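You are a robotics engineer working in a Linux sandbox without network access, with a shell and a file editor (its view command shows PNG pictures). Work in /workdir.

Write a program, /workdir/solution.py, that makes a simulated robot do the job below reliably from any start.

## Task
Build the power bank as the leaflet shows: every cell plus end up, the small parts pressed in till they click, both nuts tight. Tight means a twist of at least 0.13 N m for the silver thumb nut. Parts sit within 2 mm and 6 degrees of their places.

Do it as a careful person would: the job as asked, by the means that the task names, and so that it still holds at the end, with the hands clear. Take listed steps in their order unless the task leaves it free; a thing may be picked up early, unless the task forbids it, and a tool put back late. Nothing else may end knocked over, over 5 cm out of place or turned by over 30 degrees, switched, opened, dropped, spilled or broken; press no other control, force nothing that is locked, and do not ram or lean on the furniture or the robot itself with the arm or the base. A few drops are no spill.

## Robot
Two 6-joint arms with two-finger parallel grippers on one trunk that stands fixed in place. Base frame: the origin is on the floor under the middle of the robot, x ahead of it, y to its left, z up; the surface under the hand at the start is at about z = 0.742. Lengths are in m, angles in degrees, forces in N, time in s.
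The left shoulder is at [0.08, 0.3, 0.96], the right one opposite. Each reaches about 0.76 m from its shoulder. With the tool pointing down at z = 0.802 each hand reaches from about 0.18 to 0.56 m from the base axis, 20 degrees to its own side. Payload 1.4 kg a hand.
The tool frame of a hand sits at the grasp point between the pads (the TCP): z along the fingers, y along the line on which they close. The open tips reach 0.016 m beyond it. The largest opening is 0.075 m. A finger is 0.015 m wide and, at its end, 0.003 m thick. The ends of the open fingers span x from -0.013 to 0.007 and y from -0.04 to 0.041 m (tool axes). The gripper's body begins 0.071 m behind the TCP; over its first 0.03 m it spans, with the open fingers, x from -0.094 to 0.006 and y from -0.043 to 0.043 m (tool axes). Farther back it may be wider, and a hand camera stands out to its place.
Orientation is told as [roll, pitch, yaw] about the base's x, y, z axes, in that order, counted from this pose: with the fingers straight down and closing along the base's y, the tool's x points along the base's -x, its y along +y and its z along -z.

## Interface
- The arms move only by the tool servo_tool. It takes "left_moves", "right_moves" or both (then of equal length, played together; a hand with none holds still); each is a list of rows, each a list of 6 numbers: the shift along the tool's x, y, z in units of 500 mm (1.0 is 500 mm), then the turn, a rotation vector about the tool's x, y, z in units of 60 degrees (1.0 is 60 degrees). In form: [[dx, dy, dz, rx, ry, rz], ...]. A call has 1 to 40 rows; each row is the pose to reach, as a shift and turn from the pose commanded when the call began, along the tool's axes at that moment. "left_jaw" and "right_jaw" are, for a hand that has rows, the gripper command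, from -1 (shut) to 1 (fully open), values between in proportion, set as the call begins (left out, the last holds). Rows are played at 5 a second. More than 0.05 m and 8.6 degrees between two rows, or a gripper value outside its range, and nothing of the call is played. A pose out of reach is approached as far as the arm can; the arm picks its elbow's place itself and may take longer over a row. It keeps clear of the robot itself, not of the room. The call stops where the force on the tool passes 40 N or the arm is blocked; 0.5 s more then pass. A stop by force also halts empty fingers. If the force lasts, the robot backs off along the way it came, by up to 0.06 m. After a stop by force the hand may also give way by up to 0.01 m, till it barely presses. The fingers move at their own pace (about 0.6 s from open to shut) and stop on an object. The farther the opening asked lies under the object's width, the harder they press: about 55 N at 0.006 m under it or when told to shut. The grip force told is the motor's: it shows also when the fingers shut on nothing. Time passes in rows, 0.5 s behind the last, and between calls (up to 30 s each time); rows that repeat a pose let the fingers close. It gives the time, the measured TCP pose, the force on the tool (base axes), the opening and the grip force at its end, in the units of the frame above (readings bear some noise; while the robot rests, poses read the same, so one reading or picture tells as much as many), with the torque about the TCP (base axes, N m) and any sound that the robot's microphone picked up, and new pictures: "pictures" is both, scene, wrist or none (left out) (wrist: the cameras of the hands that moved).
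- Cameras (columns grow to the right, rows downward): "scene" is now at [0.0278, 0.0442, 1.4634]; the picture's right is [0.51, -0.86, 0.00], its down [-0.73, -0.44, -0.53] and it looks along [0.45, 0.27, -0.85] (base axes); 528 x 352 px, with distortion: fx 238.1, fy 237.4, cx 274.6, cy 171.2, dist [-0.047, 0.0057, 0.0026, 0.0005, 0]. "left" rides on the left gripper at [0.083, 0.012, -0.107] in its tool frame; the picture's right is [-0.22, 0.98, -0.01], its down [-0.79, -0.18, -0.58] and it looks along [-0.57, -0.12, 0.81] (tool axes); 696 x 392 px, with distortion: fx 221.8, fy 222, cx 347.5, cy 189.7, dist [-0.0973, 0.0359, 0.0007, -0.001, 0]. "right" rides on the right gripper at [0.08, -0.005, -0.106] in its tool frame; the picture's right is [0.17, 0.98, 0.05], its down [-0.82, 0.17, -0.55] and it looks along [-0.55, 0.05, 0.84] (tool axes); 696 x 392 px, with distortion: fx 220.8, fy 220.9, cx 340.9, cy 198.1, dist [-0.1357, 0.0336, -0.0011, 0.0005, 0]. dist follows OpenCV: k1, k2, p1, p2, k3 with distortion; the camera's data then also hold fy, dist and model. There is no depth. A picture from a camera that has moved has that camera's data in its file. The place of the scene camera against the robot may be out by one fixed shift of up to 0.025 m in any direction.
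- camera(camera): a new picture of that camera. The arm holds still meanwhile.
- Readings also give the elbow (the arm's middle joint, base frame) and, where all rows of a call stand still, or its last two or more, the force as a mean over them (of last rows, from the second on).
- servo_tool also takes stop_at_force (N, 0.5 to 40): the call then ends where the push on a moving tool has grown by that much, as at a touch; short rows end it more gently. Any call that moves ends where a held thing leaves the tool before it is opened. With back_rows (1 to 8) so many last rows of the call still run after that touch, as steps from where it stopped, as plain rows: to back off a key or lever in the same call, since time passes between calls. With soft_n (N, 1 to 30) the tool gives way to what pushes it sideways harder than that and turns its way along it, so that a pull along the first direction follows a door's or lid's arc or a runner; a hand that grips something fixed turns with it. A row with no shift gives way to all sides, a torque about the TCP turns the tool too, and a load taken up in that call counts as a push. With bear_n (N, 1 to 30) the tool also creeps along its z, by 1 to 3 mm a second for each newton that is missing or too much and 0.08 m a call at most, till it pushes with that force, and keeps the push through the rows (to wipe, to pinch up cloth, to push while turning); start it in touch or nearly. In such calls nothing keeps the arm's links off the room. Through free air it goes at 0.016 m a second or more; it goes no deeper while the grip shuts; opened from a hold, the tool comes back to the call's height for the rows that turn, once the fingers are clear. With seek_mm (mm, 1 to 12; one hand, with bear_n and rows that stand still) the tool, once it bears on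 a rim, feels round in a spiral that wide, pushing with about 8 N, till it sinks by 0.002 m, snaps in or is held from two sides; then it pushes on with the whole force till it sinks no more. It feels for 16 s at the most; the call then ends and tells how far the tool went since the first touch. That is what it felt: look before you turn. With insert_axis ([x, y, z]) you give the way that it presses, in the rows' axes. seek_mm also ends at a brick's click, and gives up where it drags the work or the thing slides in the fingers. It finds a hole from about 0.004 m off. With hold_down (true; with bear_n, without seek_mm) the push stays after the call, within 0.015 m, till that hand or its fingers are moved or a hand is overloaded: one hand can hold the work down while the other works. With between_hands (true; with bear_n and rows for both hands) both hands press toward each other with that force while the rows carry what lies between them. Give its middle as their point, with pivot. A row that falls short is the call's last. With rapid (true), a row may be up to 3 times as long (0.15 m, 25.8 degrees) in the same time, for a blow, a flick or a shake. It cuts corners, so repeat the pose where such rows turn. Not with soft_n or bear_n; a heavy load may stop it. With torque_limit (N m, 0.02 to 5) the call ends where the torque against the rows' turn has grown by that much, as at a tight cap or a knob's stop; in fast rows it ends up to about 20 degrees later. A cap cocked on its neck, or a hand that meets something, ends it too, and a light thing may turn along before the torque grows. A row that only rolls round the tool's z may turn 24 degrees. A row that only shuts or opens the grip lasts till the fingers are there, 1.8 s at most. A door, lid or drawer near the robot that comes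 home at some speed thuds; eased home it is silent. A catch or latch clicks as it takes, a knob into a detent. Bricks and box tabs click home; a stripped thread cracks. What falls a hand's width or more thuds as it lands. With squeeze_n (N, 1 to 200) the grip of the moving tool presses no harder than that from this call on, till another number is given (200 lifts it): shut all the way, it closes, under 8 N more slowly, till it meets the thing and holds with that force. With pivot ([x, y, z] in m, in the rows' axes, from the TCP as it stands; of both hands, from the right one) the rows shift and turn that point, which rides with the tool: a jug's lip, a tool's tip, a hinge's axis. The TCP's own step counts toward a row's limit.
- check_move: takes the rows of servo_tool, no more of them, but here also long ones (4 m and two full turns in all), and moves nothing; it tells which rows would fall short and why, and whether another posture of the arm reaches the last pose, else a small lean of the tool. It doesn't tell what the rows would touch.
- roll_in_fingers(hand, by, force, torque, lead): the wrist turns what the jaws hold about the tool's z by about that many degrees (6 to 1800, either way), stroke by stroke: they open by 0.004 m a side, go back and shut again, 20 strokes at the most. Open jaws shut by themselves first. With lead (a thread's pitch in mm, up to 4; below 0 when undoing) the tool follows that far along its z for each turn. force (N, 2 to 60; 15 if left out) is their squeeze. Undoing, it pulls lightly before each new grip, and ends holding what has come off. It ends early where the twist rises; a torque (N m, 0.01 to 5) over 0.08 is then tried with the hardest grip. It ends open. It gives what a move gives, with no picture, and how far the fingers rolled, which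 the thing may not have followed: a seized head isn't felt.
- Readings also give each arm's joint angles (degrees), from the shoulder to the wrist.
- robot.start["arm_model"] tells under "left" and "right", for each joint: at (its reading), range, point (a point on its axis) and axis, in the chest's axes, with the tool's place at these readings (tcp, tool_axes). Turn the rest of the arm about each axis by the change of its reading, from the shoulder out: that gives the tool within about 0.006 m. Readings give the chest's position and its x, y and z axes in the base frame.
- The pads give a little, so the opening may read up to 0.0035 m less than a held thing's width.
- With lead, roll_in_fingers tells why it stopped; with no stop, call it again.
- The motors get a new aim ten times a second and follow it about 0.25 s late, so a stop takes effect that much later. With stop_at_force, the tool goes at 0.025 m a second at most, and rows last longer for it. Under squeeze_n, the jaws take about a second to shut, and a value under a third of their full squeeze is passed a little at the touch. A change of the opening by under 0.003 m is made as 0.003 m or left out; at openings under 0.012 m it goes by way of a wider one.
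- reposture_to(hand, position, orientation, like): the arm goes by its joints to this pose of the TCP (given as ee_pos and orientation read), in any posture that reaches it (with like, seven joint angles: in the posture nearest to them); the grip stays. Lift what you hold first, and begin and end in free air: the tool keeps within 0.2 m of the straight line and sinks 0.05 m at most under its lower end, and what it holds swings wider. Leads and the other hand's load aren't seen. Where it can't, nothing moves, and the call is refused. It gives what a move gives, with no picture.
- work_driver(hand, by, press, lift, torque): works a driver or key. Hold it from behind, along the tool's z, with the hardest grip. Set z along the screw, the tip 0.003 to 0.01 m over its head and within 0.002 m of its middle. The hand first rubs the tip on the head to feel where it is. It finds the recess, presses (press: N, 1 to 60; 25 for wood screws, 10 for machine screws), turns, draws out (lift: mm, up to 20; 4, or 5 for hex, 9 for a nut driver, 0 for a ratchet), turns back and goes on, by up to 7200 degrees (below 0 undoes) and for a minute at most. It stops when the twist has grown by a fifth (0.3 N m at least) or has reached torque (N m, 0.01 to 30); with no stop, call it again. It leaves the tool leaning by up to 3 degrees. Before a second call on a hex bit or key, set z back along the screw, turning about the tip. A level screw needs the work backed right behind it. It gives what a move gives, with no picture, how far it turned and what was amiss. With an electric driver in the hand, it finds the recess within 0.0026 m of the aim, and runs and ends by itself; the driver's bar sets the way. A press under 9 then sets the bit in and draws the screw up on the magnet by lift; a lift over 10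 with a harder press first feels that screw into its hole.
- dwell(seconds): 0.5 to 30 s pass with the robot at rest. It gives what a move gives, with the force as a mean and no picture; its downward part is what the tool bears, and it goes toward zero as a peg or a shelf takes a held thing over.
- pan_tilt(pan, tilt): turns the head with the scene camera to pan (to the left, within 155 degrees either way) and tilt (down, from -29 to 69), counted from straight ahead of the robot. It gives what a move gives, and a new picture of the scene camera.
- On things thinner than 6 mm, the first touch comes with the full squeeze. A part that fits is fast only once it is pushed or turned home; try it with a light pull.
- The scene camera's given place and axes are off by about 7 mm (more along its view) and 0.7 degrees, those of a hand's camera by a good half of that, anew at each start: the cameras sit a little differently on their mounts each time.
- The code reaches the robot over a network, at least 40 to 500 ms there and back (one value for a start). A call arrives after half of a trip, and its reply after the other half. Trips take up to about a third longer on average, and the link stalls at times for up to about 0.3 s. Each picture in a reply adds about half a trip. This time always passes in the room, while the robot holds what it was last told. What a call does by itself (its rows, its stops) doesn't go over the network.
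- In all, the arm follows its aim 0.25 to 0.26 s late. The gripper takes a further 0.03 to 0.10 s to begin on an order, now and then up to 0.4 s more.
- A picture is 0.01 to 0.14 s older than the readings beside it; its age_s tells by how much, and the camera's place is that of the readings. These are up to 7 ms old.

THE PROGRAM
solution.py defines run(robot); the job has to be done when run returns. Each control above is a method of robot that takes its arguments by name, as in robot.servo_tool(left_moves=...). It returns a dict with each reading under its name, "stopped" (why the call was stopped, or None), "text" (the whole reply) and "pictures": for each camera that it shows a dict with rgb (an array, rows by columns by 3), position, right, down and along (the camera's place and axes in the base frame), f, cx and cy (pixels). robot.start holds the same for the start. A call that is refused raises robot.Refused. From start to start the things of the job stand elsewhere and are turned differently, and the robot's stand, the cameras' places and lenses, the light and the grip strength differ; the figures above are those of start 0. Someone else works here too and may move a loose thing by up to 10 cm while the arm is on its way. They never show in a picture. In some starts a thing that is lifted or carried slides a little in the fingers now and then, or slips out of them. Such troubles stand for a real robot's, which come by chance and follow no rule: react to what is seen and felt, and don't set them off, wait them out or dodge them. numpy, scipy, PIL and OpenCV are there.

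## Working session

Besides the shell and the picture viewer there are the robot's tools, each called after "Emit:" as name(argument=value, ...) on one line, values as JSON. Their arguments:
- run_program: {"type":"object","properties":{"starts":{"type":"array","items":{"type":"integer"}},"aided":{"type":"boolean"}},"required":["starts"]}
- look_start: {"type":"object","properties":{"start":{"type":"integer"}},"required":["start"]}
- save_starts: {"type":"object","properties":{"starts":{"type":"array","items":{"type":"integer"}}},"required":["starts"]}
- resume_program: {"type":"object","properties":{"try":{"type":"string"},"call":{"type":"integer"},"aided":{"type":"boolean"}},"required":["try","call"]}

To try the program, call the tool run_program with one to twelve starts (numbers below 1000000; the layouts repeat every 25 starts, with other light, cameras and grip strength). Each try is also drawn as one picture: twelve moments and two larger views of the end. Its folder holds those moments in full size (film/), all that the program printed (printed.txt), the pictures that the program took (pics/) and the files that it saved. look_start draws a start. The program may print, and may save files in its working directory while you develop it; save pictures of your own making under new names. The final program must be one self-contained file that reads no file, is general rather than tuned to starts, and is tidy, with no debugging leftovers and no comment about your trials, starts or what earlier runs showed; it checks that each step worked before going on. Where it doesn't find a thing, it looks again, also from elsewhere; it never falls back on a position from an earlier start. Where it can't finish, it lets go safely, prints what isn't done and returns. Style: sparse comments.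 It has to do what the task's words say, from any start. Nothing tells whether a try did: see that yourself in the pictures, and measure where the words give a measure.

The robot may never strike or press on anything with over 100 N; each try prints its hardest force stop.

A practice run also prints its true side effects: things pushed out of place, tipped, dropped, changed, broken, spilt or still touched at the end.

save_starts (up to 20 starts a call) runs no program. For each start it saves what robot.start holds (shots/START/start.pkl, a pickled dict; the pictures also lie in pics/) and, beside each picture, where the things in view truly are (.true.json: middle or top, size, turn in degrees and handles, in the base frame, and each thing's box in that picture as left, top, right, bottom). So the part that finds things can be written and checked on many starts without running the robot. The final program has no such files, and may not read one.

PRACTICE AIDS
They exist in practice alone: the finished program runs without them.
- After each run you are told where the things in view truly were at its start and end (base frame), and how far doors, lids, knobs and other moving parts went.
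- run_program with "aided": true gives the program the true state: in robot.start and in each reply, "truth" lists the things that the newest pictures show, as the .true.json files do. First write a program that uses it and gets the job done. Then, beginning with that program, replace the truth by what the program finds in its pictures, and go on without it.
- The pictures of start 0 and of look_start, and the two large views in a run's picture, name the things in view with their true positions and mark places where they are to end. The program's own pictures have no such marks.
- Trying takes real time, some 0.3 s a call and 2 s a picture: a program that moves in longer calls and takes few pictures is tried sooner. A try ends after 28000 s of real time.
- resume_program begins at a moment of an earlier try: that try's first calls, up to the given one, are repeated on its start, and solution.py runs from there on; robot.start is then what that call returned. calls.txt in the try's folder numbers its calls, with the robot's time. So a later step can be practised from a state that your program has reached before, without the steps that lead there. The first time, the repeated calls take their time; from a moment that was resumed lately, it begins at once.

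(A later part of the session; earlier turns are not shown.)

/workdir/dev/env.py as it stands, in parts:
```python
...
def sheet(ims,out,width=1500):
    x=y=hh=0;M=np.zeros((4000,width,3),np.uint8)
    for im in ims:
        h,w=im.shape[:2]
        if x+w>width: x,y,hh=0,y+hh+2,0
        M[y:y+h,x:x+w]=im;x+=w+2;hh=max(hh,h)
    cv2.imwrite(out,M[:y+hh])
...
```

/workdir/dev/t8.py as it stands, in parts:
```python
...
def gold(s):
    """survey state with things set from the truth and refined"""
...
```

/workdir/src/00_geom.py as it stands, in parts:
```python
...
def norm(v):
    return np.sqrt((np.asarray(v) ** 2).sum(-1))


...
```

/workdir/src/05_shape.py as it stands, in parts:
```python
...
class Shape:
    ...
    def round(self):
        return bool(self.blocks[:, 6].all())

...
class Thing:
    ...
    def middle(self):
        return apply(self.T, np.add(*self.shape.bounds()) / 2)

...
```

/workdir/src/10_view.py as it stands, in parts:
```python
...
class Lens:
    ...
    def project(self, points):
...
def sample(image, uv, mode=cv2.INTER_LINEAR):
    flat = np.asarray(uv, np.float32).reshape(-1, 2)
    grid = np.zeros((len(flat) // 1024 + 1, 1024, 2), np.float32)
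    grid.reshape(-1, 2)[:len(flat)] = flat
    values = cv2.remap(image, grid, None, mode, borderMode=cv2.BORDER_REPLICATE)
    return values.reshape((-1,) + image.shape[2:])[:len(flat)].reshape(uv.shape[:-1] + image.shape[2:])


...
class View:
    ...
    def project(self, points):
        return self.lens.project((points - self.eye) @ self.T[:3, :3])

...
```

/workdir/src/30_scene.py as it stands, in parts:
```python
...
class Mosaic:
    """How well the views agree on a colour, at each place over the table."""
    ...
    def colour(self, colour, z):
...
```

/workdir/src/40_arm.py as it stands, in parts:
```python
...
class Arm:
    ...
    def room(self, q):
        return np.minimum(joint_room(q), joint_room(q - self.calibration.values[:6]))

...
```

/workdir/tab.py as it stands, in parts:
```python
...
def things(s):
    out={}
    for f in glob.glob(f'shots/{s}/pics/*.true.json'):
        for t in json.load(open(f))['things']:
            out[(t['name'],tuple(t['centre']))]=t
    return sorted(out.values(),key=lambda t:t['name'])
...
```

```bash
cd /workdir && cat dev/env.py dev/fake.py dev/rec.py dev/ed.py dev/t1.py dev/t7.py dev/t8.py; cat solution.py; ls; ls runs | tr '\n' ' '
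```

```text
import sys,glob,time,pickle,os
os.environ['OMP_NUM_THREADS']=os.environ['OPENBLAS_NUM_THREADS']='1'
sys.path.insert(0,'/workdir/dev');sys.path.insert(0,'/workdir')
def trace(*a): print(*a)
for _f in sorted(glob.glob('/workdir/src/*.py')): exec(compile(open(_f).read(),_f,'exec'))
np.set_printoptions(precision=2,suppress=True,linewidth=200)
from data import load,gn,scatter
import lib0
def survey_views(run):
    L=load(run);cal={}
    for h in('left','right'):
        cal[h]=Calibration(lib0.BASE[h],inv(lib0.readT(h,L[0]))@camera_pose(L[0]['pictures'][h]))
    V=[View(d['pictures'][h],cal[h],lib0.readq(h,d),d[h+'_finger_gap']) for d in L[1:] for h in d['pictures'] if h!='scene']
    return L,cal,V
def dense(s):
    L,cal,V=survey_views(f'/workdir/runs/{s}');f=f'/workdir/runs/{s}/dense.pkl'
    if not os.path.exists(f):
        z=rough_alignment([v for v in V if v.eye[2]>0.95][::2])
        for v in V: v.T=v.calibration.camera(v.q)[0]
        M=Landmarks()
        for rnd in range(2):
            for i,v in enumerate(V[rnd::2]):
                O=sorted(V,key=lambda o:norm(o.eye-v.eye))[1:16]
                M.extend(v,O,UP,z+np.arange(-0.02,0.03,0.002))
                if rnd:
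                    n=rot(2,-6*DEG)@rot(1,-58*DEG)@UP;M.extend(v,O,n,n@[0.72,0,z]+np.arange(-0.08,0.08,0.003))
            M.refine(V);M.refine(V)
        pickle.dump(([v.T for v in V],{h:cal[h].values for h in cal}),open(f,'wb'))
    Ts,vals=pickle.load(open(f,'rb'))
    for v,T in zip(V,Ts): v.T=T
    for h in cal: cal[h].values=vals[h]
    return L,cal,V
def ortho(V,T,w,h,res,n=12,minc=0.4,gamma=1.0):
    """median picture of the plane z=0 of frame T; x right, y up"""
    gx,gy=np.meshgrid(np.arange(-w/2,w/2,res),np.arange(h/2,-h/2,-res));G=apply(T,np.stack([gx,gy,0*gx],-1));c=T[:3,3]
    sc=[(unit(v.eye-c)@T[:3,2])/norm(v.eye-c)*((v.room(v.project(G[::20,::20]))>0).mean()>0.9)*(unit(v.eye-c)@T[:3,2]>minc) for v in V]
    S=[]
    for i in np.argsort(sc)[::-1][:n]:
        if sc[i]<=0 and S: break
        v=V[i];uv=v.project(G);a=sample(v.rgb,uv,cv2.INTER_CUBIC).astype('f')*(150/np.median(v.rgb[v.free>0][::20],0));a[v.room(uv)==0]=np.nan;S.append(a)
    return (255*np.clip(np.nan_to_num(np.nanmean(S,0))/255,0,1)**gamma).astype(np.uint8)[...,::-1].copy()
def ticks(im,res,step=5):
    H,W=im.shape[:2]
    for k in range(-40,41):
        d=k*step*MM/res;l=9 if k%2==0 else 4
        for a,b in(((W/2+d,0),(W/2+d,l)),((W/2+d,H),(W/2+d,H-l)),((0,H/2+d),(l,H/2+d)),((W,H/2+d),(W-l,H/2+d))): cv2.line(im,tuple(int(round(x)) for x in a),tuple(int(round(x)) for x in b),(0,0,255) if k==0 else (0,255,255))
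    return im
def sheet(ims,out,width=1500):
    x=y=hh=0;M=np.zeros((4000,width,3),np.uint8)
    for im in ims:
        h,w=im.shape[:2]
        if x+w>width: x,y,hh=0,y+hh+2,0
        M[y:y+h,x:x+w]=im;x+=w+2;hh=max(hh,h)
    cv2.imwrite(out,M[:y+hh])
def lookat(v,c,w,h,res,gamma=0.7,im=None):
    """re-projects a view onto an upright virtual camera looking at c; returns picture and projector"""
    z=unit(np.array(c)-v.eye);x=unit(np.cross(z,UP));y=np.cross(z,x);d=norm(c-v.eye)
    gx,gy=np.meshgrid(np.arange(-w/2,w/2,res),np.arange(-h/2,h/2,res));uv=v.project(c+gx[...,None]*x+gy[...,None]*y)
    a=sample(v.rgb,uv,cv2.INTER_CUBIC).astype('f')*(150/np.median(v.rgb[v.free>0][::20],0));a[((uv<0)|(uv>v.lens.size)).any(-1)]=0
    def pr(P):
        Q=np.asarray(P)-v.eye;return (np.stack([Q@x,Q@y],-1)*d/(Q@z)[...,None]+[w/2,h/2])/res
    return (255*np.clip(a/255,0,1)**gamma).astype(np.uint8)[...,::-1].copy(),pr
NAMES={'black top plate':'top plate','blue charge board':'charge board','green round cell':'green cell','pink round cell':'pink cell','silver thumb nut':'nut','square lamp chip':'lamp chip','teal case sleeve':'sleeve','white port block':'port block','yellow contact plate':'contact plate','white lamp dome':'dome','red push button':'button'}
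def show(v,things,others=(),px=240,gamma=0.7,w=None,c=None,aspect=0.8):
    t=things[0];w=w or 2.3*t.radius;im,pr=lookat(v,t.middle if c is None else c,w,w*aspect,w/px,gamma)
    for t,col in zip(things,[(0,0,255),(0,255,0),(255,0,255)]*9):
        for u in pr(apply(t.T,outline(v,t,{*others,*things})[0])):
            if 0<=u[0]<im.shape[1]-1 and 0<=u[1]<im.shape[0]-1: im[int(u[1]):int(u[1])+2,int(u[0]):int(u[0])+2]=col
    return im
def measure(pairs,others):
    """pairs: (thing, views); prints corrections of each rim and line"""
    sh=pairs[0][0].shape;E=sh.edges.copy();ids={t:i for i,t in enumerate(dict.fromkeys(sh.tags))};sh.edges[:,7]=np.sign(E[:,7])*[ids[t]+1 for t in sh.tags];R={}
    for thing,views in pairs:
        for v in views:
            P,Tn,W=outline(v,thing,others)
            if len(P)<4: continue
            uv,n,f,su,pl=edge_offsets(v,thing.T,P,Tn,2.5);pull=(v.slopes(apply(thing.T,P),sh.scale*thing.T[:3,:3].T)@n[...,None])[...,0]
            for t,i in ids.items():
                k=W==i+1;p=P[k]/sh.scale
                if t[0]=='rim': o=np.cross(Tn[k],UP);J=np.c_[pull[k],(pull[k]*o)[:,:2]/2]
                else: o=unit(np.cross(Tn[k],np.cross(p-t[1:4],Tn[k])))*(t[7]>0);J=np.c_[pull[k],(pull[k]*o).sum(1)/2,0*f[k]]
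                R.setdefault(t,[]).append(np.c_[J,f[k],(su*pl)[k],pl[k]])
    sh.edges=E
    for t,a in R.items():
        a=np.concatenate(a);x=np.zeros(5)
        if a[:,6].sum()<5: continue
        for it in range(15): r=a[:,5]-a[:,:5]@x;w=a[:,6]/(1+(r/0.4)**2);x=np.linalg.solve((a[:,:5].T*w)@a[:,:5]+0.3*np.eye(5),(a[:,:5].T*w)@a[:,5])
        print(' ',t[0],*[f'{z:g}' for z in t[1:]],'|',*[f'{z:.1f}' for z in x],'ok %.2f'%(a[abs(r)<.5,6].sum()/a[:,7].sum()))
def compare(sc,truth):
    """rigidly aligns truth to the found things; prints misses"""
    A=[(NAMES[t['name']],np.array(t['centre']),t) for t in truth if t['name'] in NAMES];X=np.eye(4)
    for tol in(0.05,0.02,0.008,0.005):
        P=[]
        for n,c,t in A:
            m=min(sc.named(n),key=lambda a:norm(a.middle-apply(X,c)),default=None);P.append((c,m.middle if m else c+1,m))
        a,b=np.array([p[0] for p in P]),np.array([p[1] for p in P]);k=norm(apply(X,a)-b)<tol
        R=Rotation.align_vectors(b[k]-b[k].mean(0),a[k]-a[k].mean(0))[0].as_matrix();X=pose(R,b[k].mean(0)-R@a[k].mean(0))
    e=(b-apply(X,a))/MM;z0=min(t['foot_top_z'][0] for t in truth);sz=[t['size'][0] for t in truth if t['name']=='black top plate']
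    bad=[(n,np.round(d).tolist()) for (n,c,t),d in zip(A,e) if norm(d)>3.5]+[(n,'yaw') for (n,c,t),p in zip(A,P) if p[2] and n in('top plate','contact plate','charge board') and abs(wrap(heading(p[2].T)-t['yaw']*DEG))>0.1]
    print('  tilt',X[:2,2]/DEG,'level %.1f'%((sc.level-apply(X,[*sc.holder.T[:2,3],z0])[2])/MM),'size %.1f'%(116*sc.holder.shape.scale/MM),sz,'rms',e[k].std(0),'BAD',bad,'missing',[n for n,c in {'rack':1,**PARTS}.items() if len(sc.named(n))<c])
    return X
def save(b,name):
    r=b.robot;b.calls=r.n
    for o in [b]+b.arms: o.robot=None
    pickle.dump(b,open(name+'.pkl','wb'));print('SAVED',name,'call',r.n)
    for o in [b]+b.arms: o.robot=r
def restore(f,robot=None,cls=None):
    b=pickle.load(open(f'/workdir/runs/{f}.pkl','rb'))
    for o in [b]+b.arms: o.robot=robot
    if robot: robot.n=getattr(b,'calls',164)
    for n,s in make_shapes().items():
        o=b.scene.shapes.setdefault(n,s);sc=o.scale;o.__dict__=dict(s.__dict__,scale=sc)
    if cls: b.__class__=cls
    return b
def snap(b,ts,ims,w=.13,px=300):
    for a in b.arms: ims.append(show(b.look(a),ts,b.scene.things,px,w=w))
    sheet(ims,'/workdir/v/a.png')
def placed(b,run,calls=None):
    """the hand pictures of a run, placed by the landmarks of state b: {call: view}"""
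    out={}
    for d in load(f'/workdir/runs/{run}',False)[1:]:
        for a in b.arms:
            if a.side in d['pictures'] and (calls is None or d['n'] in calls):
                p=d['pictures'][a.side];p['rgb']=cv2.imread(p['file'])[...,::-1].copy();a.read(d)
                v=View(p,a.calibration,a.reading,a.gap);v.mask_hand(2);b.scene.landmarks.place(v);v.side=a.side;out[d['n']]=v
    return out
from env import *
class Fake:
    """kinematic stand-in for smoke tests"""
    class Refused(Exception): pass
    def __init__(s): s.n=0;s.truth=[];s.rows=0
    def bind(s,b):
        s.b=b;s.cmd={a.side:a.command for a in b.arms};s.gap={a.side:a.gap for a in b.arms};return b
    def tr(s,k): return ''
    def reply(s,text=''):
        r={'text':text,'heard':text,'stopped':None};s.n+=1
        for a in s.b.arms:
            q=inverse(a.base,s.cmd[a.side])-a.bias;T=forward(a.base,q);k=-a.outward
            j=q*[k,1,1,1,k,k]+[0,0,0,0,np.pi/2,0]
            r.update({a.side+'_joint angles':np.insert(j,2,0)/DEG,a.side+'_orientation':Rotation.from_matrix(T[:3,:3]*[-1,1,-1]).as_euler('xyz',degrees=True),a.side+'_ee_pos':T[:3,3],
               a.side+'_finger_gap':s.gap[a.side],a.side+'_force':[0,0,0],a.side+'_ft_torque':[0,0,0]})
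        return r
    def servo_tool(s,**kw):
        for a in s.b.arms:
            rows=kw.get(a.side+'_moves')
            if rows:
                assert len(rows)<=40;s.rows+=len(rows)
                s.cmd[a.side]=s.cmd[a.side]@nudge(np.array(rows[-1])*np.repeat([.5,60*DEG],3))
                if a.side+'_jaw' in kw:
                    g=(kw[a.side+'_jaw']+1)*.0375
                    if g==0 and s.gap[a.side]>0:
                        P=apply(a.tool,PAD[::7]);ys=np.arange(0,.037,.00025)
                        g=max([2*ys[k].max() for t in s.b.scene.things if t.shape.name in PARTS and norm(t.middle-a.tool[:3,3])<t.radius+.02 for k in [t.shape.distance(t.T,P[:,None]+ys[:,None]*a.tool[:3,1]).min(0)<0] if k.any()]+[0])
                    s.gap[a.side]=g
        return s.reply('click')
    def camera(s,camera):
        a=s.b.arms[camera=='right'];L=a.lens;r=s.reply()
        r['pictures']={camera:dict(rgb=np.full((L.size[1],L.size[0],3),128,np.uint8),f=L.f[0],fy=L.f[1],cx=L.centre[0],cy=L.centre[1],dist=L.dist)};return r
def begin(robot,state,cls=None):
    from rec import Rec
    fake=robot is None;robot=Fake() if fake else Rec(robot);b=restore(state,robot,cls or Builder)
    for v in b.scene.views: v.__dict__.pop('colours',0)
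    if fake: robot.bind(b)
    return robot,b
import json,os
class Rec:
    """logs every call of the robot"""
    def __init__(s,robot):
        s._r=robot;s.start=robot.start;s.Refused=robot.Refused;s._f=open('log.jsonl','w');s.n=0;s.truth=robot.start.get('truth');s.tag=''
        s._note('start',{},robot.start)
    def _note(s,name,kw,r):
        d={k:v for k,v in r.items() if k not in('pictures','arm_model')};d.update(call=name,n=s.n,kw=kw,pics=list(r.get('pictures') or []),tag=s.tag)
        if r.get('truth'): s.truth=r['truth']
        s._f.write(json.dumps(d,default=lambda a:a.tolist())+'\n');s._f.flush()
    def __getattr__(s,name):
        f=getattr(s._r,name)
        def g(**kw):
            r=f(**kw);s.n+=1;s._note(name,kw,r);return r
        return g
    def tr(s,key):
        return ' '.join(f"[{' '.join(str(round(1000*x)) for x in t['centre'])} z{round(1000*t['foot_top_z'][0])}-{round(1000*t['foot_top_z'][1])} T{t['tilt']} y{t['yaw']:.0f}]" for t in s.truth or [] if key in t['name'])
import glob
def sub(a,b,n=1):
    hits=[f for f in sorted(glob.glob('/workdir/src/*.py')) if a in open(f).read()]
    c=sum(open(f).read().count(a) for f in hits)
    if c!=n and n: print('!! FOUND',c,'of',a[:70].replace('\n','|'));return
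    for f in hits: s=open(f).read();open(f,'w').write(s.replace(a,b))
def span(a,b,new):
    """replaces from a up to (not including) b"""
    hits=[f for f in sorted(glob.glob('/workdir/src/*.py')) if a in open(f).read()]
    if len(hits)!=1 or open(hits[0]).read().count(a)!=1: print('!! SPAN',hits,a[:60]);return
    s=open(hits[0]).read();i=s.index(a);j=s.index(b,i+1) if b else len(s);open(hits[0],'w').write(s[:i]+new+s[j:])
from t7 import *
def state(s):
    if s in(12,13,14,16,17,18,19,20,21,22,23,24):
        run=f'022_start{s}';b=restore(run+'/s0',None,Builder);TR=truth_of(run)
        for v in b.scene.views: v.__dict__.pop('colours',0)
        return b.scene,TR+[t for t in tab.things(s) if t['name'] not in {u['name'] for u in TR}]
    L,cal,V=survey_views(f'/workdir/runs/010_start{s}');return Scene(V),tab.things(s)
if __name__=='__main__':
  ims=[]
  for s in map(int,sys.argv[2:]):
    L=[];env.trace=lambda *a:L.append(a);sc,TR=state(s);t0=time.time()
    m=Mosaic(sc.views,*sc.AREA);sc.find_holder(m);sc.find_parts(m)
    import io,contextlib;o=io.StringIO()
    with contextlib.redirect_stdout(o): compare(sc,TR)
    print(s,round(time.time()-t0),o.getvalue().strip().split('BAD')[1].replace('.0',''),*[f'{t.shape.name[:3]}{round(100*t.rating)}'+('' if t.T[2,2]>.9 else f'^{t.T[2,2]:.0f}') for t in sc.things if t.rating<.45 or t.T[2,2]<.9],(offset(sc.things[1].T,sc.holder.T)[:2]/MM).round(1))
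    if 'v' in sys.argv[1]: [print(*a) for a in L if a[0]!='refine']
import sys;sys.path.insert(0,'/workdir/dev')
from env import *
import env,json,tab
def truth_of(run):
    out={}
    for l in open(f'/workdir/runs/{run}/log.jsonl'):
        d=json.loads(l)
        if d['n']>46: break
        for t in d.get('truth') or []:
            if not any(t['name']==o['name'] and norm(np.subtract(t['centre'],o['centre']))<.008 for o in out.values()): out[len(out)]=t
    return list(out.values())
if __name__=='__main__':
  for s in sys.argv[1:]:
    run=f'022_start{s}';b=restore(run+'/s0',None,Builder);sc=b.scene;L=[];env.trace=lambda *a:L.append(a);t0=time.time()
    for v in sc.views: v.__dict__.pop('colours',0)
    m=Mosaic(sc.views,*sc.AREA);sc.find_holder(m);sc.find_parts(m);print(s,round(time.time()-t0),end='');compare(sc,truth_of(run))
    print('    ',*[f"{a[0][:4]}:{'/'.join(str(round(100*x)) for x in sorted(a[1])[::-1][PARTS.get(a[0],1)-1:][:2])}" for a in L[1:]])
from t7 import *
import io,contextlib
def gold(s):
    """survey state with things set from the truth and refined"""
    run=f'022_start{s}';b=restore(run+'/s0',None,Builder);sc=b.scene;env.trace=lambda *a:0;f=f'/workdir/runs/{run}/gold.pkl'
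    for v in sc.views: v.__dict__.pop('colours',0)
    if not os.path.exists(f):
        m=Mosaic(sc.views,*sc.AREA);sc.find_holder(m);sc.find_parts(m);TR=truth_of(run)
        with contextlib.redirect_stdout(io.StringIO()): X=compare(sc,TR)
        sc.things=[sc.holder]
        for t in TR:
            n={**NAMES,'wooden cell block':'rack'}.get(t['name'])
            if n:
                sh=sc.shapes[n];R=rot(2,t['yaw']*DEG+heading(X))@rot(0,np.pi*(t['tilt']>150));c=apply(X,t['centre']);z=apply(X,[*t['centre'][:2],t['foot_top_z'][0]])[2]
                sc.things.append(Thing(sh,shift(*c[:2])@resting(sh,R,z)))
        for t in sc.things[1:]:
            if t.shape.name!='rack': fit([t.doubt(1.5,.5,.5,1.5)],best_views(sc.views,t,7),sc.things)
        pickle.dump((sc.level,sc.holder.shape.scale,[(t.shape.name,t.T) for t in sc.things]),open(f,'wb'))
    sc.level,k,L=pickle.load(open(f,'rb'))
    for sh in sc.shapes.values(): sh.scale=k
    sc.things=[Thing(sc.shapes[n],T) for n,T in L];sc.holder=sc.things[0];return b
def parts(t,V,others):
    e=[];C={}
    for v in V:
        P,Tn,W=outline(v,t,others);uv,n=across(v,t.T,P,Tn);f=sample(v.edge_field(0),uv);e.append(np.c_[np.clip(f[:,0]*(n[:,0]**2-n[:,1]**2)+2*f[:,1]*n[:,0]*n[:,1],0,1)*W,W])
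        for c,p in t.shape.spots_seen(t.T,v.eye).items():
            w=apply(t.T,p);k=(v.room(v.project(w))>0)&~hidden(v.eye,w,blockers(v,t,others));C.setdefault(c,[]).extend(v.shows(c,v.project(w))[k])
    e=np.concatenate(e).sum(0);return {'edge':e[0]/e[1],**{c:np.mean(a or [0]) for c,a in C.items()}}
ALL=[12,13,14,16,17,18,19,20,21,22,23,24]
if __name__=='__main__':
    R={};ims={}
    for s in ALL:
        sc=gold(s).scene
        for t in sc.things:
            V=best_views(sc.views,t,7)
            for k,x in parts(t,V,sc.things).items(): R.setdefault((t.shape.name,k),{}).setdefault(s,[]).append(x)
            ims.setdefault(t.shape.name,[]).append(lookat(V[0],t.middle,.04,.034,.04/123)[0] if t.radius<.025 else show(V[0],[t],sc.things,248))
        print([t['size'] for t in truth_of(f'022_start{s}') if 'wooden cell' in t['name']][:1],round(sc.holder.shape.scale/MM,2),end=';')
    print()
    for (n,k),d in sorted(R.items()): print(n,k,*[round(100*min(x)) for x in d.values()])
    sheet(ims['nut']+ims['port block']+ims['dome']+ims['charge board'][:3]+ims.get('rack',[])[:2]+ims['sleeve'][8:9],'/workdir/v/a.png')
import sys; sys.path.insert(0,'/workdir/dev')
from fake import *
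import env,re
np.set_printoptions(precision=1)
def run(robot):
    env.trace=lambda *a:str(a[0]).strip() in('miss','gauge','trim','stroke') or isinstance(robot,Fake) or print(*a)
    robot,b=begin(robot,'039_start8/down');sc=b.scene;H=sc.holder;ims=[];N=lambda n:sc.named(n)[0]
    P=N('top plate');U=np.repeat([MM,DEG],3);seat=Seat([P,H],STUDS[1],6);t2,t=sorted(sc.named('nut'),key=lambda t:t.T[2,3])
    t.T=seat.at(.0);a,G=b.choose_stroke(t);print(b.twist_home(a,t,G[12]),robot.tr('nut'));b.back_off(a,t)
    for t,seat,task in((t2,Seat([P,H],STUDS[0],6),((7,),9,(.4,))),(N('button'),Seat([P],BUTTON_AT,0),((6,),1,(.3,))),(N('dome'),Seat([P],LAMP_AT,0),((6,),1,(.4,)))):
        try:
            a,_=b.bring([t],seat,*task)
            b.gauge(a,seat.things,b.arms);print(offset(seat.at(),t.T)/U,robot.tr(t.shape.name))
            if t is not t2: snap(b,[t,P],ims,px=370,w=.06);b.push(a,t.middle,gap=0,squeeze_n=50)
            b.let_go(a);b.inspect(t,seat,6 if t is t2 else 2);print(robot.tr(t.shape.name))
            if t is t2 and not isinstance(robot,Fake): b.screw(t,seat,.0045);b.inspect(t,seat,2);print(robot.tr('nut'))
            save(b,t.shape.name[:3])
        except Trouble as e:
            print(e,robot.tr(t.shape.name));snap(b,[t,P],ims,px=370,w=.06);save(b,'fail');return
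    for a in b.arms: b.park(a)
    b.TIGHT=.9;a,G=b.choose_stroke(t2)
    for i in range(2): a.heard='';b.twist_home(a,t2,G[12]);b.look(a);print(a.heard[:30],robot.tr('nut'),robot.tr('base'))
if __name__=='__main__': os.chdir('/tmp');run(None)
dev
mont.py
pics
runs
shots
solution.py
src
start0
tab.py
v
002_start1 004_start3 006_start2 007_start2 007_start24 008_start2 009_start2 010_start0 010_start1 010_start10 010_start11 010_start2 010_start3 010_start4 010_start5 010_start6 010_start7 010_start8 010_start9 011_start2 011_start3 012_start2 013_start2 014_start2 015_start7 016_start15 016_start8 017_start8 018_start8 019_start8 020_start8 021_start8 022_start12 022_start13 022_start14 022_start16 022_start17 022_start18 022_start19 022_start20 022_start21 022_start22 022_start23 022_start24 023_start8 024_start8 025_start8 026_start8 027_start8 028_start8 029_start8 030_start8 031_start8 032_start8 033_start8 034_start8 035_start8 036_start8 037_start8 038_start8 039_start8 040_start8 041_start8 042_start8 
```

```bash
cd /workdir && cat tab.py dev/data.py; ls shots | tr '\n' ' '; ls shots/3 shots/3/pics; python -c "
import tab
for t in tab.things(3): print(t)
" | cut -c1-230 | head -50
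```

```text
import json,glob,sys
def things(s):
    out={}
    for f in glob.glob(f'shots/{s}/pics/*.true.json'):
        for t in json.load(open(f))['things']:
            out[(t['name'],tuple(t['centre']))]=t
    return sorted(out.values(),key=lambda t:t['name'])
if __name__=='__main__':
    from collections import defaultdict
    D=defaultdict(list)
    for s in range(25):
        for t in things(s): D[t['name']].append((s,t))
    for n,l in D.items():
        print('==',n,len(l), set(k for s,t in l for k in t))
        if 'cell' in n:
            print(' lying',[(s,t['centre'],t['tilt']) for s,t in l if t['tilt']>0]); print(set(tuple(t['size']) for s,t in l)); continue
        print('; '.join(f"{s}:{t['centre'][0]*1000:.0f},{t['centre'][1]*1000:.0f} y{t['yaw']:.0f}"+(f" T{t['tilt']}" if t['tilt'] else '') for s,t in l))
        print(sorted(set(tuple(int(round(x*1000)) for x in t['size']) for s,t in l)))
import json,glob,cv2,numpy as np
def load(run,pics=True):
    L=[json.loads(l) for l in open(f'{run}/log.jsonl')]
    files={c:sorted(glob.glob(f'{run}/pics/*_{c}.png'),key=lambda f:int(f.split('/')[-1].split('_')[0])) for c in('left','right','scene')}
    k={c:0 for c in files}
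    prev={}
    for d in L:
        for a in prev:
            if a.startswith(('left_','right_')): d.setdefault(a,prev[a])
        prev=d
        d['pictures']={}
        for c in d['pics']:
            f=files[c][k[c]];k[c]+=1
            p=json.load(open(f[:-4]+'.json'));p={a:(np.array(b) if isinstance(b,list) else b) for a,b in p.items()};p['file']=f
            if pics: p['rgb']=cv2.imread(f)[...,::-1].copy()
            d['pictures'][c]=p
    return L
def gn(f,x,it=5,c=2.0,eps=1e-6):
    x=np.array(x,float)
    for k in range(it):
        r=f(x);J=np.array([(f(x+eps*e)-r)/eps for e in np.eye(len(x))]).T
        w=1/np.sqrt(1+(r/c)**2) if k>1 and c else np.ones(len(r))
        x=x-np.linalg.lstsq(J*w[:,None],r*w,rcond=None)[0]
    return x
def scatter(panels,out,cols=6,w=300,h=220):
    M=np.full((h*((len(panels)+cols-1)//cols),w*cols,3),255,np.uint8)
    for k,(name,x,y) in enumerate(panels):
        im=M[k//cols*h:(k//cols+1)*h,k%cols*w:(k%cols+1)*w];x=np.array(x);y=np.array(y);lo,hi=np.percentile(y,[2,98]);lo,hi=lo-(hi-lo)*.2,hi+(hi-lo)*.2
        for i,(a,b) in enumerate(zip(x,y)): cv2.circle(im,(int(8+(a-x.min())/(np.ptp(x)+1e-9)*(w-16)),int(h-8-(b-lo)/(hi-lo+1e-9)*(h-30))),2,(200,0,0),-1)
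        cv2.putText(im,f'{name} x[{x.min():.2f},{x.max():.2f}] y[{lo:.2f},{hi:.2f}]',(2,12),0,0.4,(0,0,0));cv2.rectangle(im,(0,0),(w,h),(0,0,0))
    cv2.imwrite(out,M)
0 1 10 1003 11 12 13 14 15 16 17 18 19 2 20 21 22 23 24 25 28 3 4 47 5 50003 53 6 7 8 9 shots/3:
pics
start.pkl

shots/3/pics:
000_left.json
000_left.png
000_left.true.json
000_right.json
000_right.png
000_right.true.json
000_scene.json
000_scene.png
000_scene.true.json
{'name': 'black top plate', 'centre': [0.622, 0.209, 0.762], 'size': [0.122, 0.057, 0.006], 'yaw': -90.0, 'tilt': 0, 'foot_top_z': [0.759, 0.766], 'box': [311, 233, 362, 250]}
{'name': 'blue charge board', 'centre': [0.544, -0.015, 0.761], 'size': [0.074, 0.038, 0.006], 'yaw': 86.0, 'tilt': 0, 'foot_top_z': [0.758, 0.764], 'box': [225, 215, 258, 228]}
{'name': 'green round cell', 'centre': [0.532, 0.385, 0.787], 'size': [0.019, 0.019, 0.068], 'yaw': 33.0, 'tilt': 0, 'foot_top_z': [0.753, 0.821], 'box': [407, 211, 413, 233]}
{'name': 'green round cell', 'centre': [0.534, 0.333, 0.787], 'size': [0.019, 0.019, 0.068], 'yaw': 89.0, 'tilt': 0, 'foot_top_z': [0.753, 0.821], 'box': [384, 212, 396, 237]}
{'name': 'green round cell', 'centre': [0.415, 0.485, 0.782], 'size': [0.019, 0.019, 0.068], 'yaw': 17.0, 'tilt': 0, 'foot_top_z': [0.747, 0.816], 'box': [461, 159, 485, 185]}
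{'name': 'green round cell', 'centre': [0.287, 0.263, 0.782], 'size': [0.019, 0.019, 0.068], 'yaw': -122.0, 'tilt': 0, 'foot_top_z': [0.747, 0.816], 'box': [343, 92, 357, 117]}
{'name': 'pink round cell', 'centre': [0.544, 0.504, 0.782], 'size': [0.019, 0.019, 0.068], 'yaw': -107.0, 'tilt': 0, 'foot_top_z': [0.747, 0.816], 'box': [455, 208, 474, 235]}
{'name': 'pink round cell', 'centre': [0.536, 0.28, 0.787], 'size': [0.019, 0.019, 0.068], 'yaw': 163.0, 'tilt': 0, 'foot_top_z': [0.753, 0.821], 'box': [360, 213, 370, 238]}
{'name': 'pink round cell', 'centre': [0.331, 0.328, 0.782], 'size': [0.019, 0.019, 0.068], 'yaw': 155.0, 'tilt': 0, 'foot_top_z': [0.747, 0.816], 'box': [385, 117, 402, 144]}
{'name': 'pink round cell', 'centre': [0.419, 0.228, 0.757], 'size': [0.019, 0.019, 0.068], 'yaw': -86.0, 'tilt': 90, 'foot_top_z': [0.744, 0.77], 'box': [328, 153, 344, 187]}
{'name': 'silver thumb nut', 'centre': [0.667, -0.003, 0.754], 'size': [0.021, 0.021, 0.014], 'yaw': -139.0, 'tilt': 0, 'foot_top_z': [0.747, 0.761]}
{'name': 'silver thumb nut', 'centre': [0.396, 0.139, 0.754], 'size': [0.021, 0.021, 0.014], 'yaw': 143.0, 'tilt': 0, 'foot_top_z': [0.747, 0.761], 'box': [284, 156, 296, 168]}
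{'name': 'square lamp chip', 'centre': [0.553, -0.157, 0.761], 'size': [0.019, 0.019, 0.006], 'yaw': -106.0, 'tilt': 0, 'foot_top_z': [0.758, 0.764], 'box': [187, 222, 197, 229]}
{'name': 'teal case sleeve', 'centre': [0.64, 0.39, 0.784], 'size': [0.122, 0.057, 0.073], 'yaw': -97.0, 'tilt': 0, 'foot_top_z': [0.747, 0.821], 'box': [382, 232, 418, 271]}
{'name': 'white port block', 'centre': [0.353, 0.076, 0.755], 'size': [0.017, 0.032, 0.016], 'yaw': -72.0, 'tilt': 0, 'foot_top_z': [0.747, 0.763], 'box': [242, 133, 262, 154]}
{'name': 'yellow contact plate', 'centre': [0.614, -0.047, 0.761], 'size': [0.111, 0.046, 0.006], 'yaw': 91.0, 'tilt': 0, 'foot_top_z': [0.758, 0.764], 'box': [217, 233, 261, 248]}
```

View /workdir/start0/pics/000_scene.png

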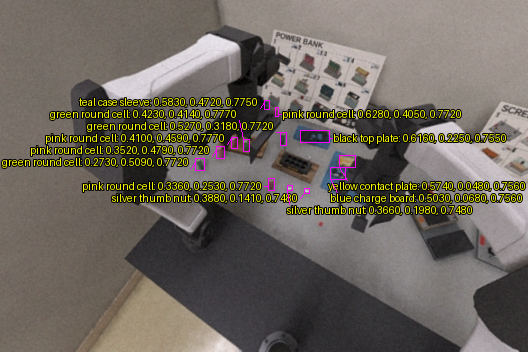

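```bash
cd /workdir && sed -i "s#f'shots/{s}#f'/workdir/shots/{s}#" tab.py && cat > dev/t10.py <<'E'
from t8 import *
ims=[]
for s in map(int,sys.argv[1:]):
    sc=gold(s).scene;H=sc.holder.T[:3,3]
    m=Mosaic(sc.views,(0.24,H[1]-.5),(0.8,H[1]+.42));z=sc.level+.013
    P=np.dstack([m.grid,np.full(m.grid.shape[:2],z)]);A=0;W=1e-3
    for v in sc.views:
        uv=v.project(P);w=(norm(P-v.eye)**-4*(v.room(uv)>0))[...,None];A=A+w*sample(v.tone,uv);W=W+w
    a=(np.clip(A/W*140,0,255)).astype(np.uint8)[...,::-1].copy()
    w=cv2.cvtColor((m.colour('white',z)[50:-50,50:-50]*255).astype(np.uint8),cv2.COLOR_GRAY2BGR)
    for t in sc.things:
        if t.shape.name in('nut','port block','dome'): cv2.circle(w,tuple(((t.middle[:2]-m.grid[0,0])/m.PITCH).round().astype(int).tolist()),10,(0,0,255))
    ims+=[cv2.resize(np.ascontiguousarray(i.transpose(1,0,2)[::-1,::-1]),None,fx=2,fy=2) for i in(a,w)]
sheet(ims,'/workdir/v/a.png')
E
rm -f v/a.png; python dev/t10.py 12 16 19
```

```text
(no output)
```

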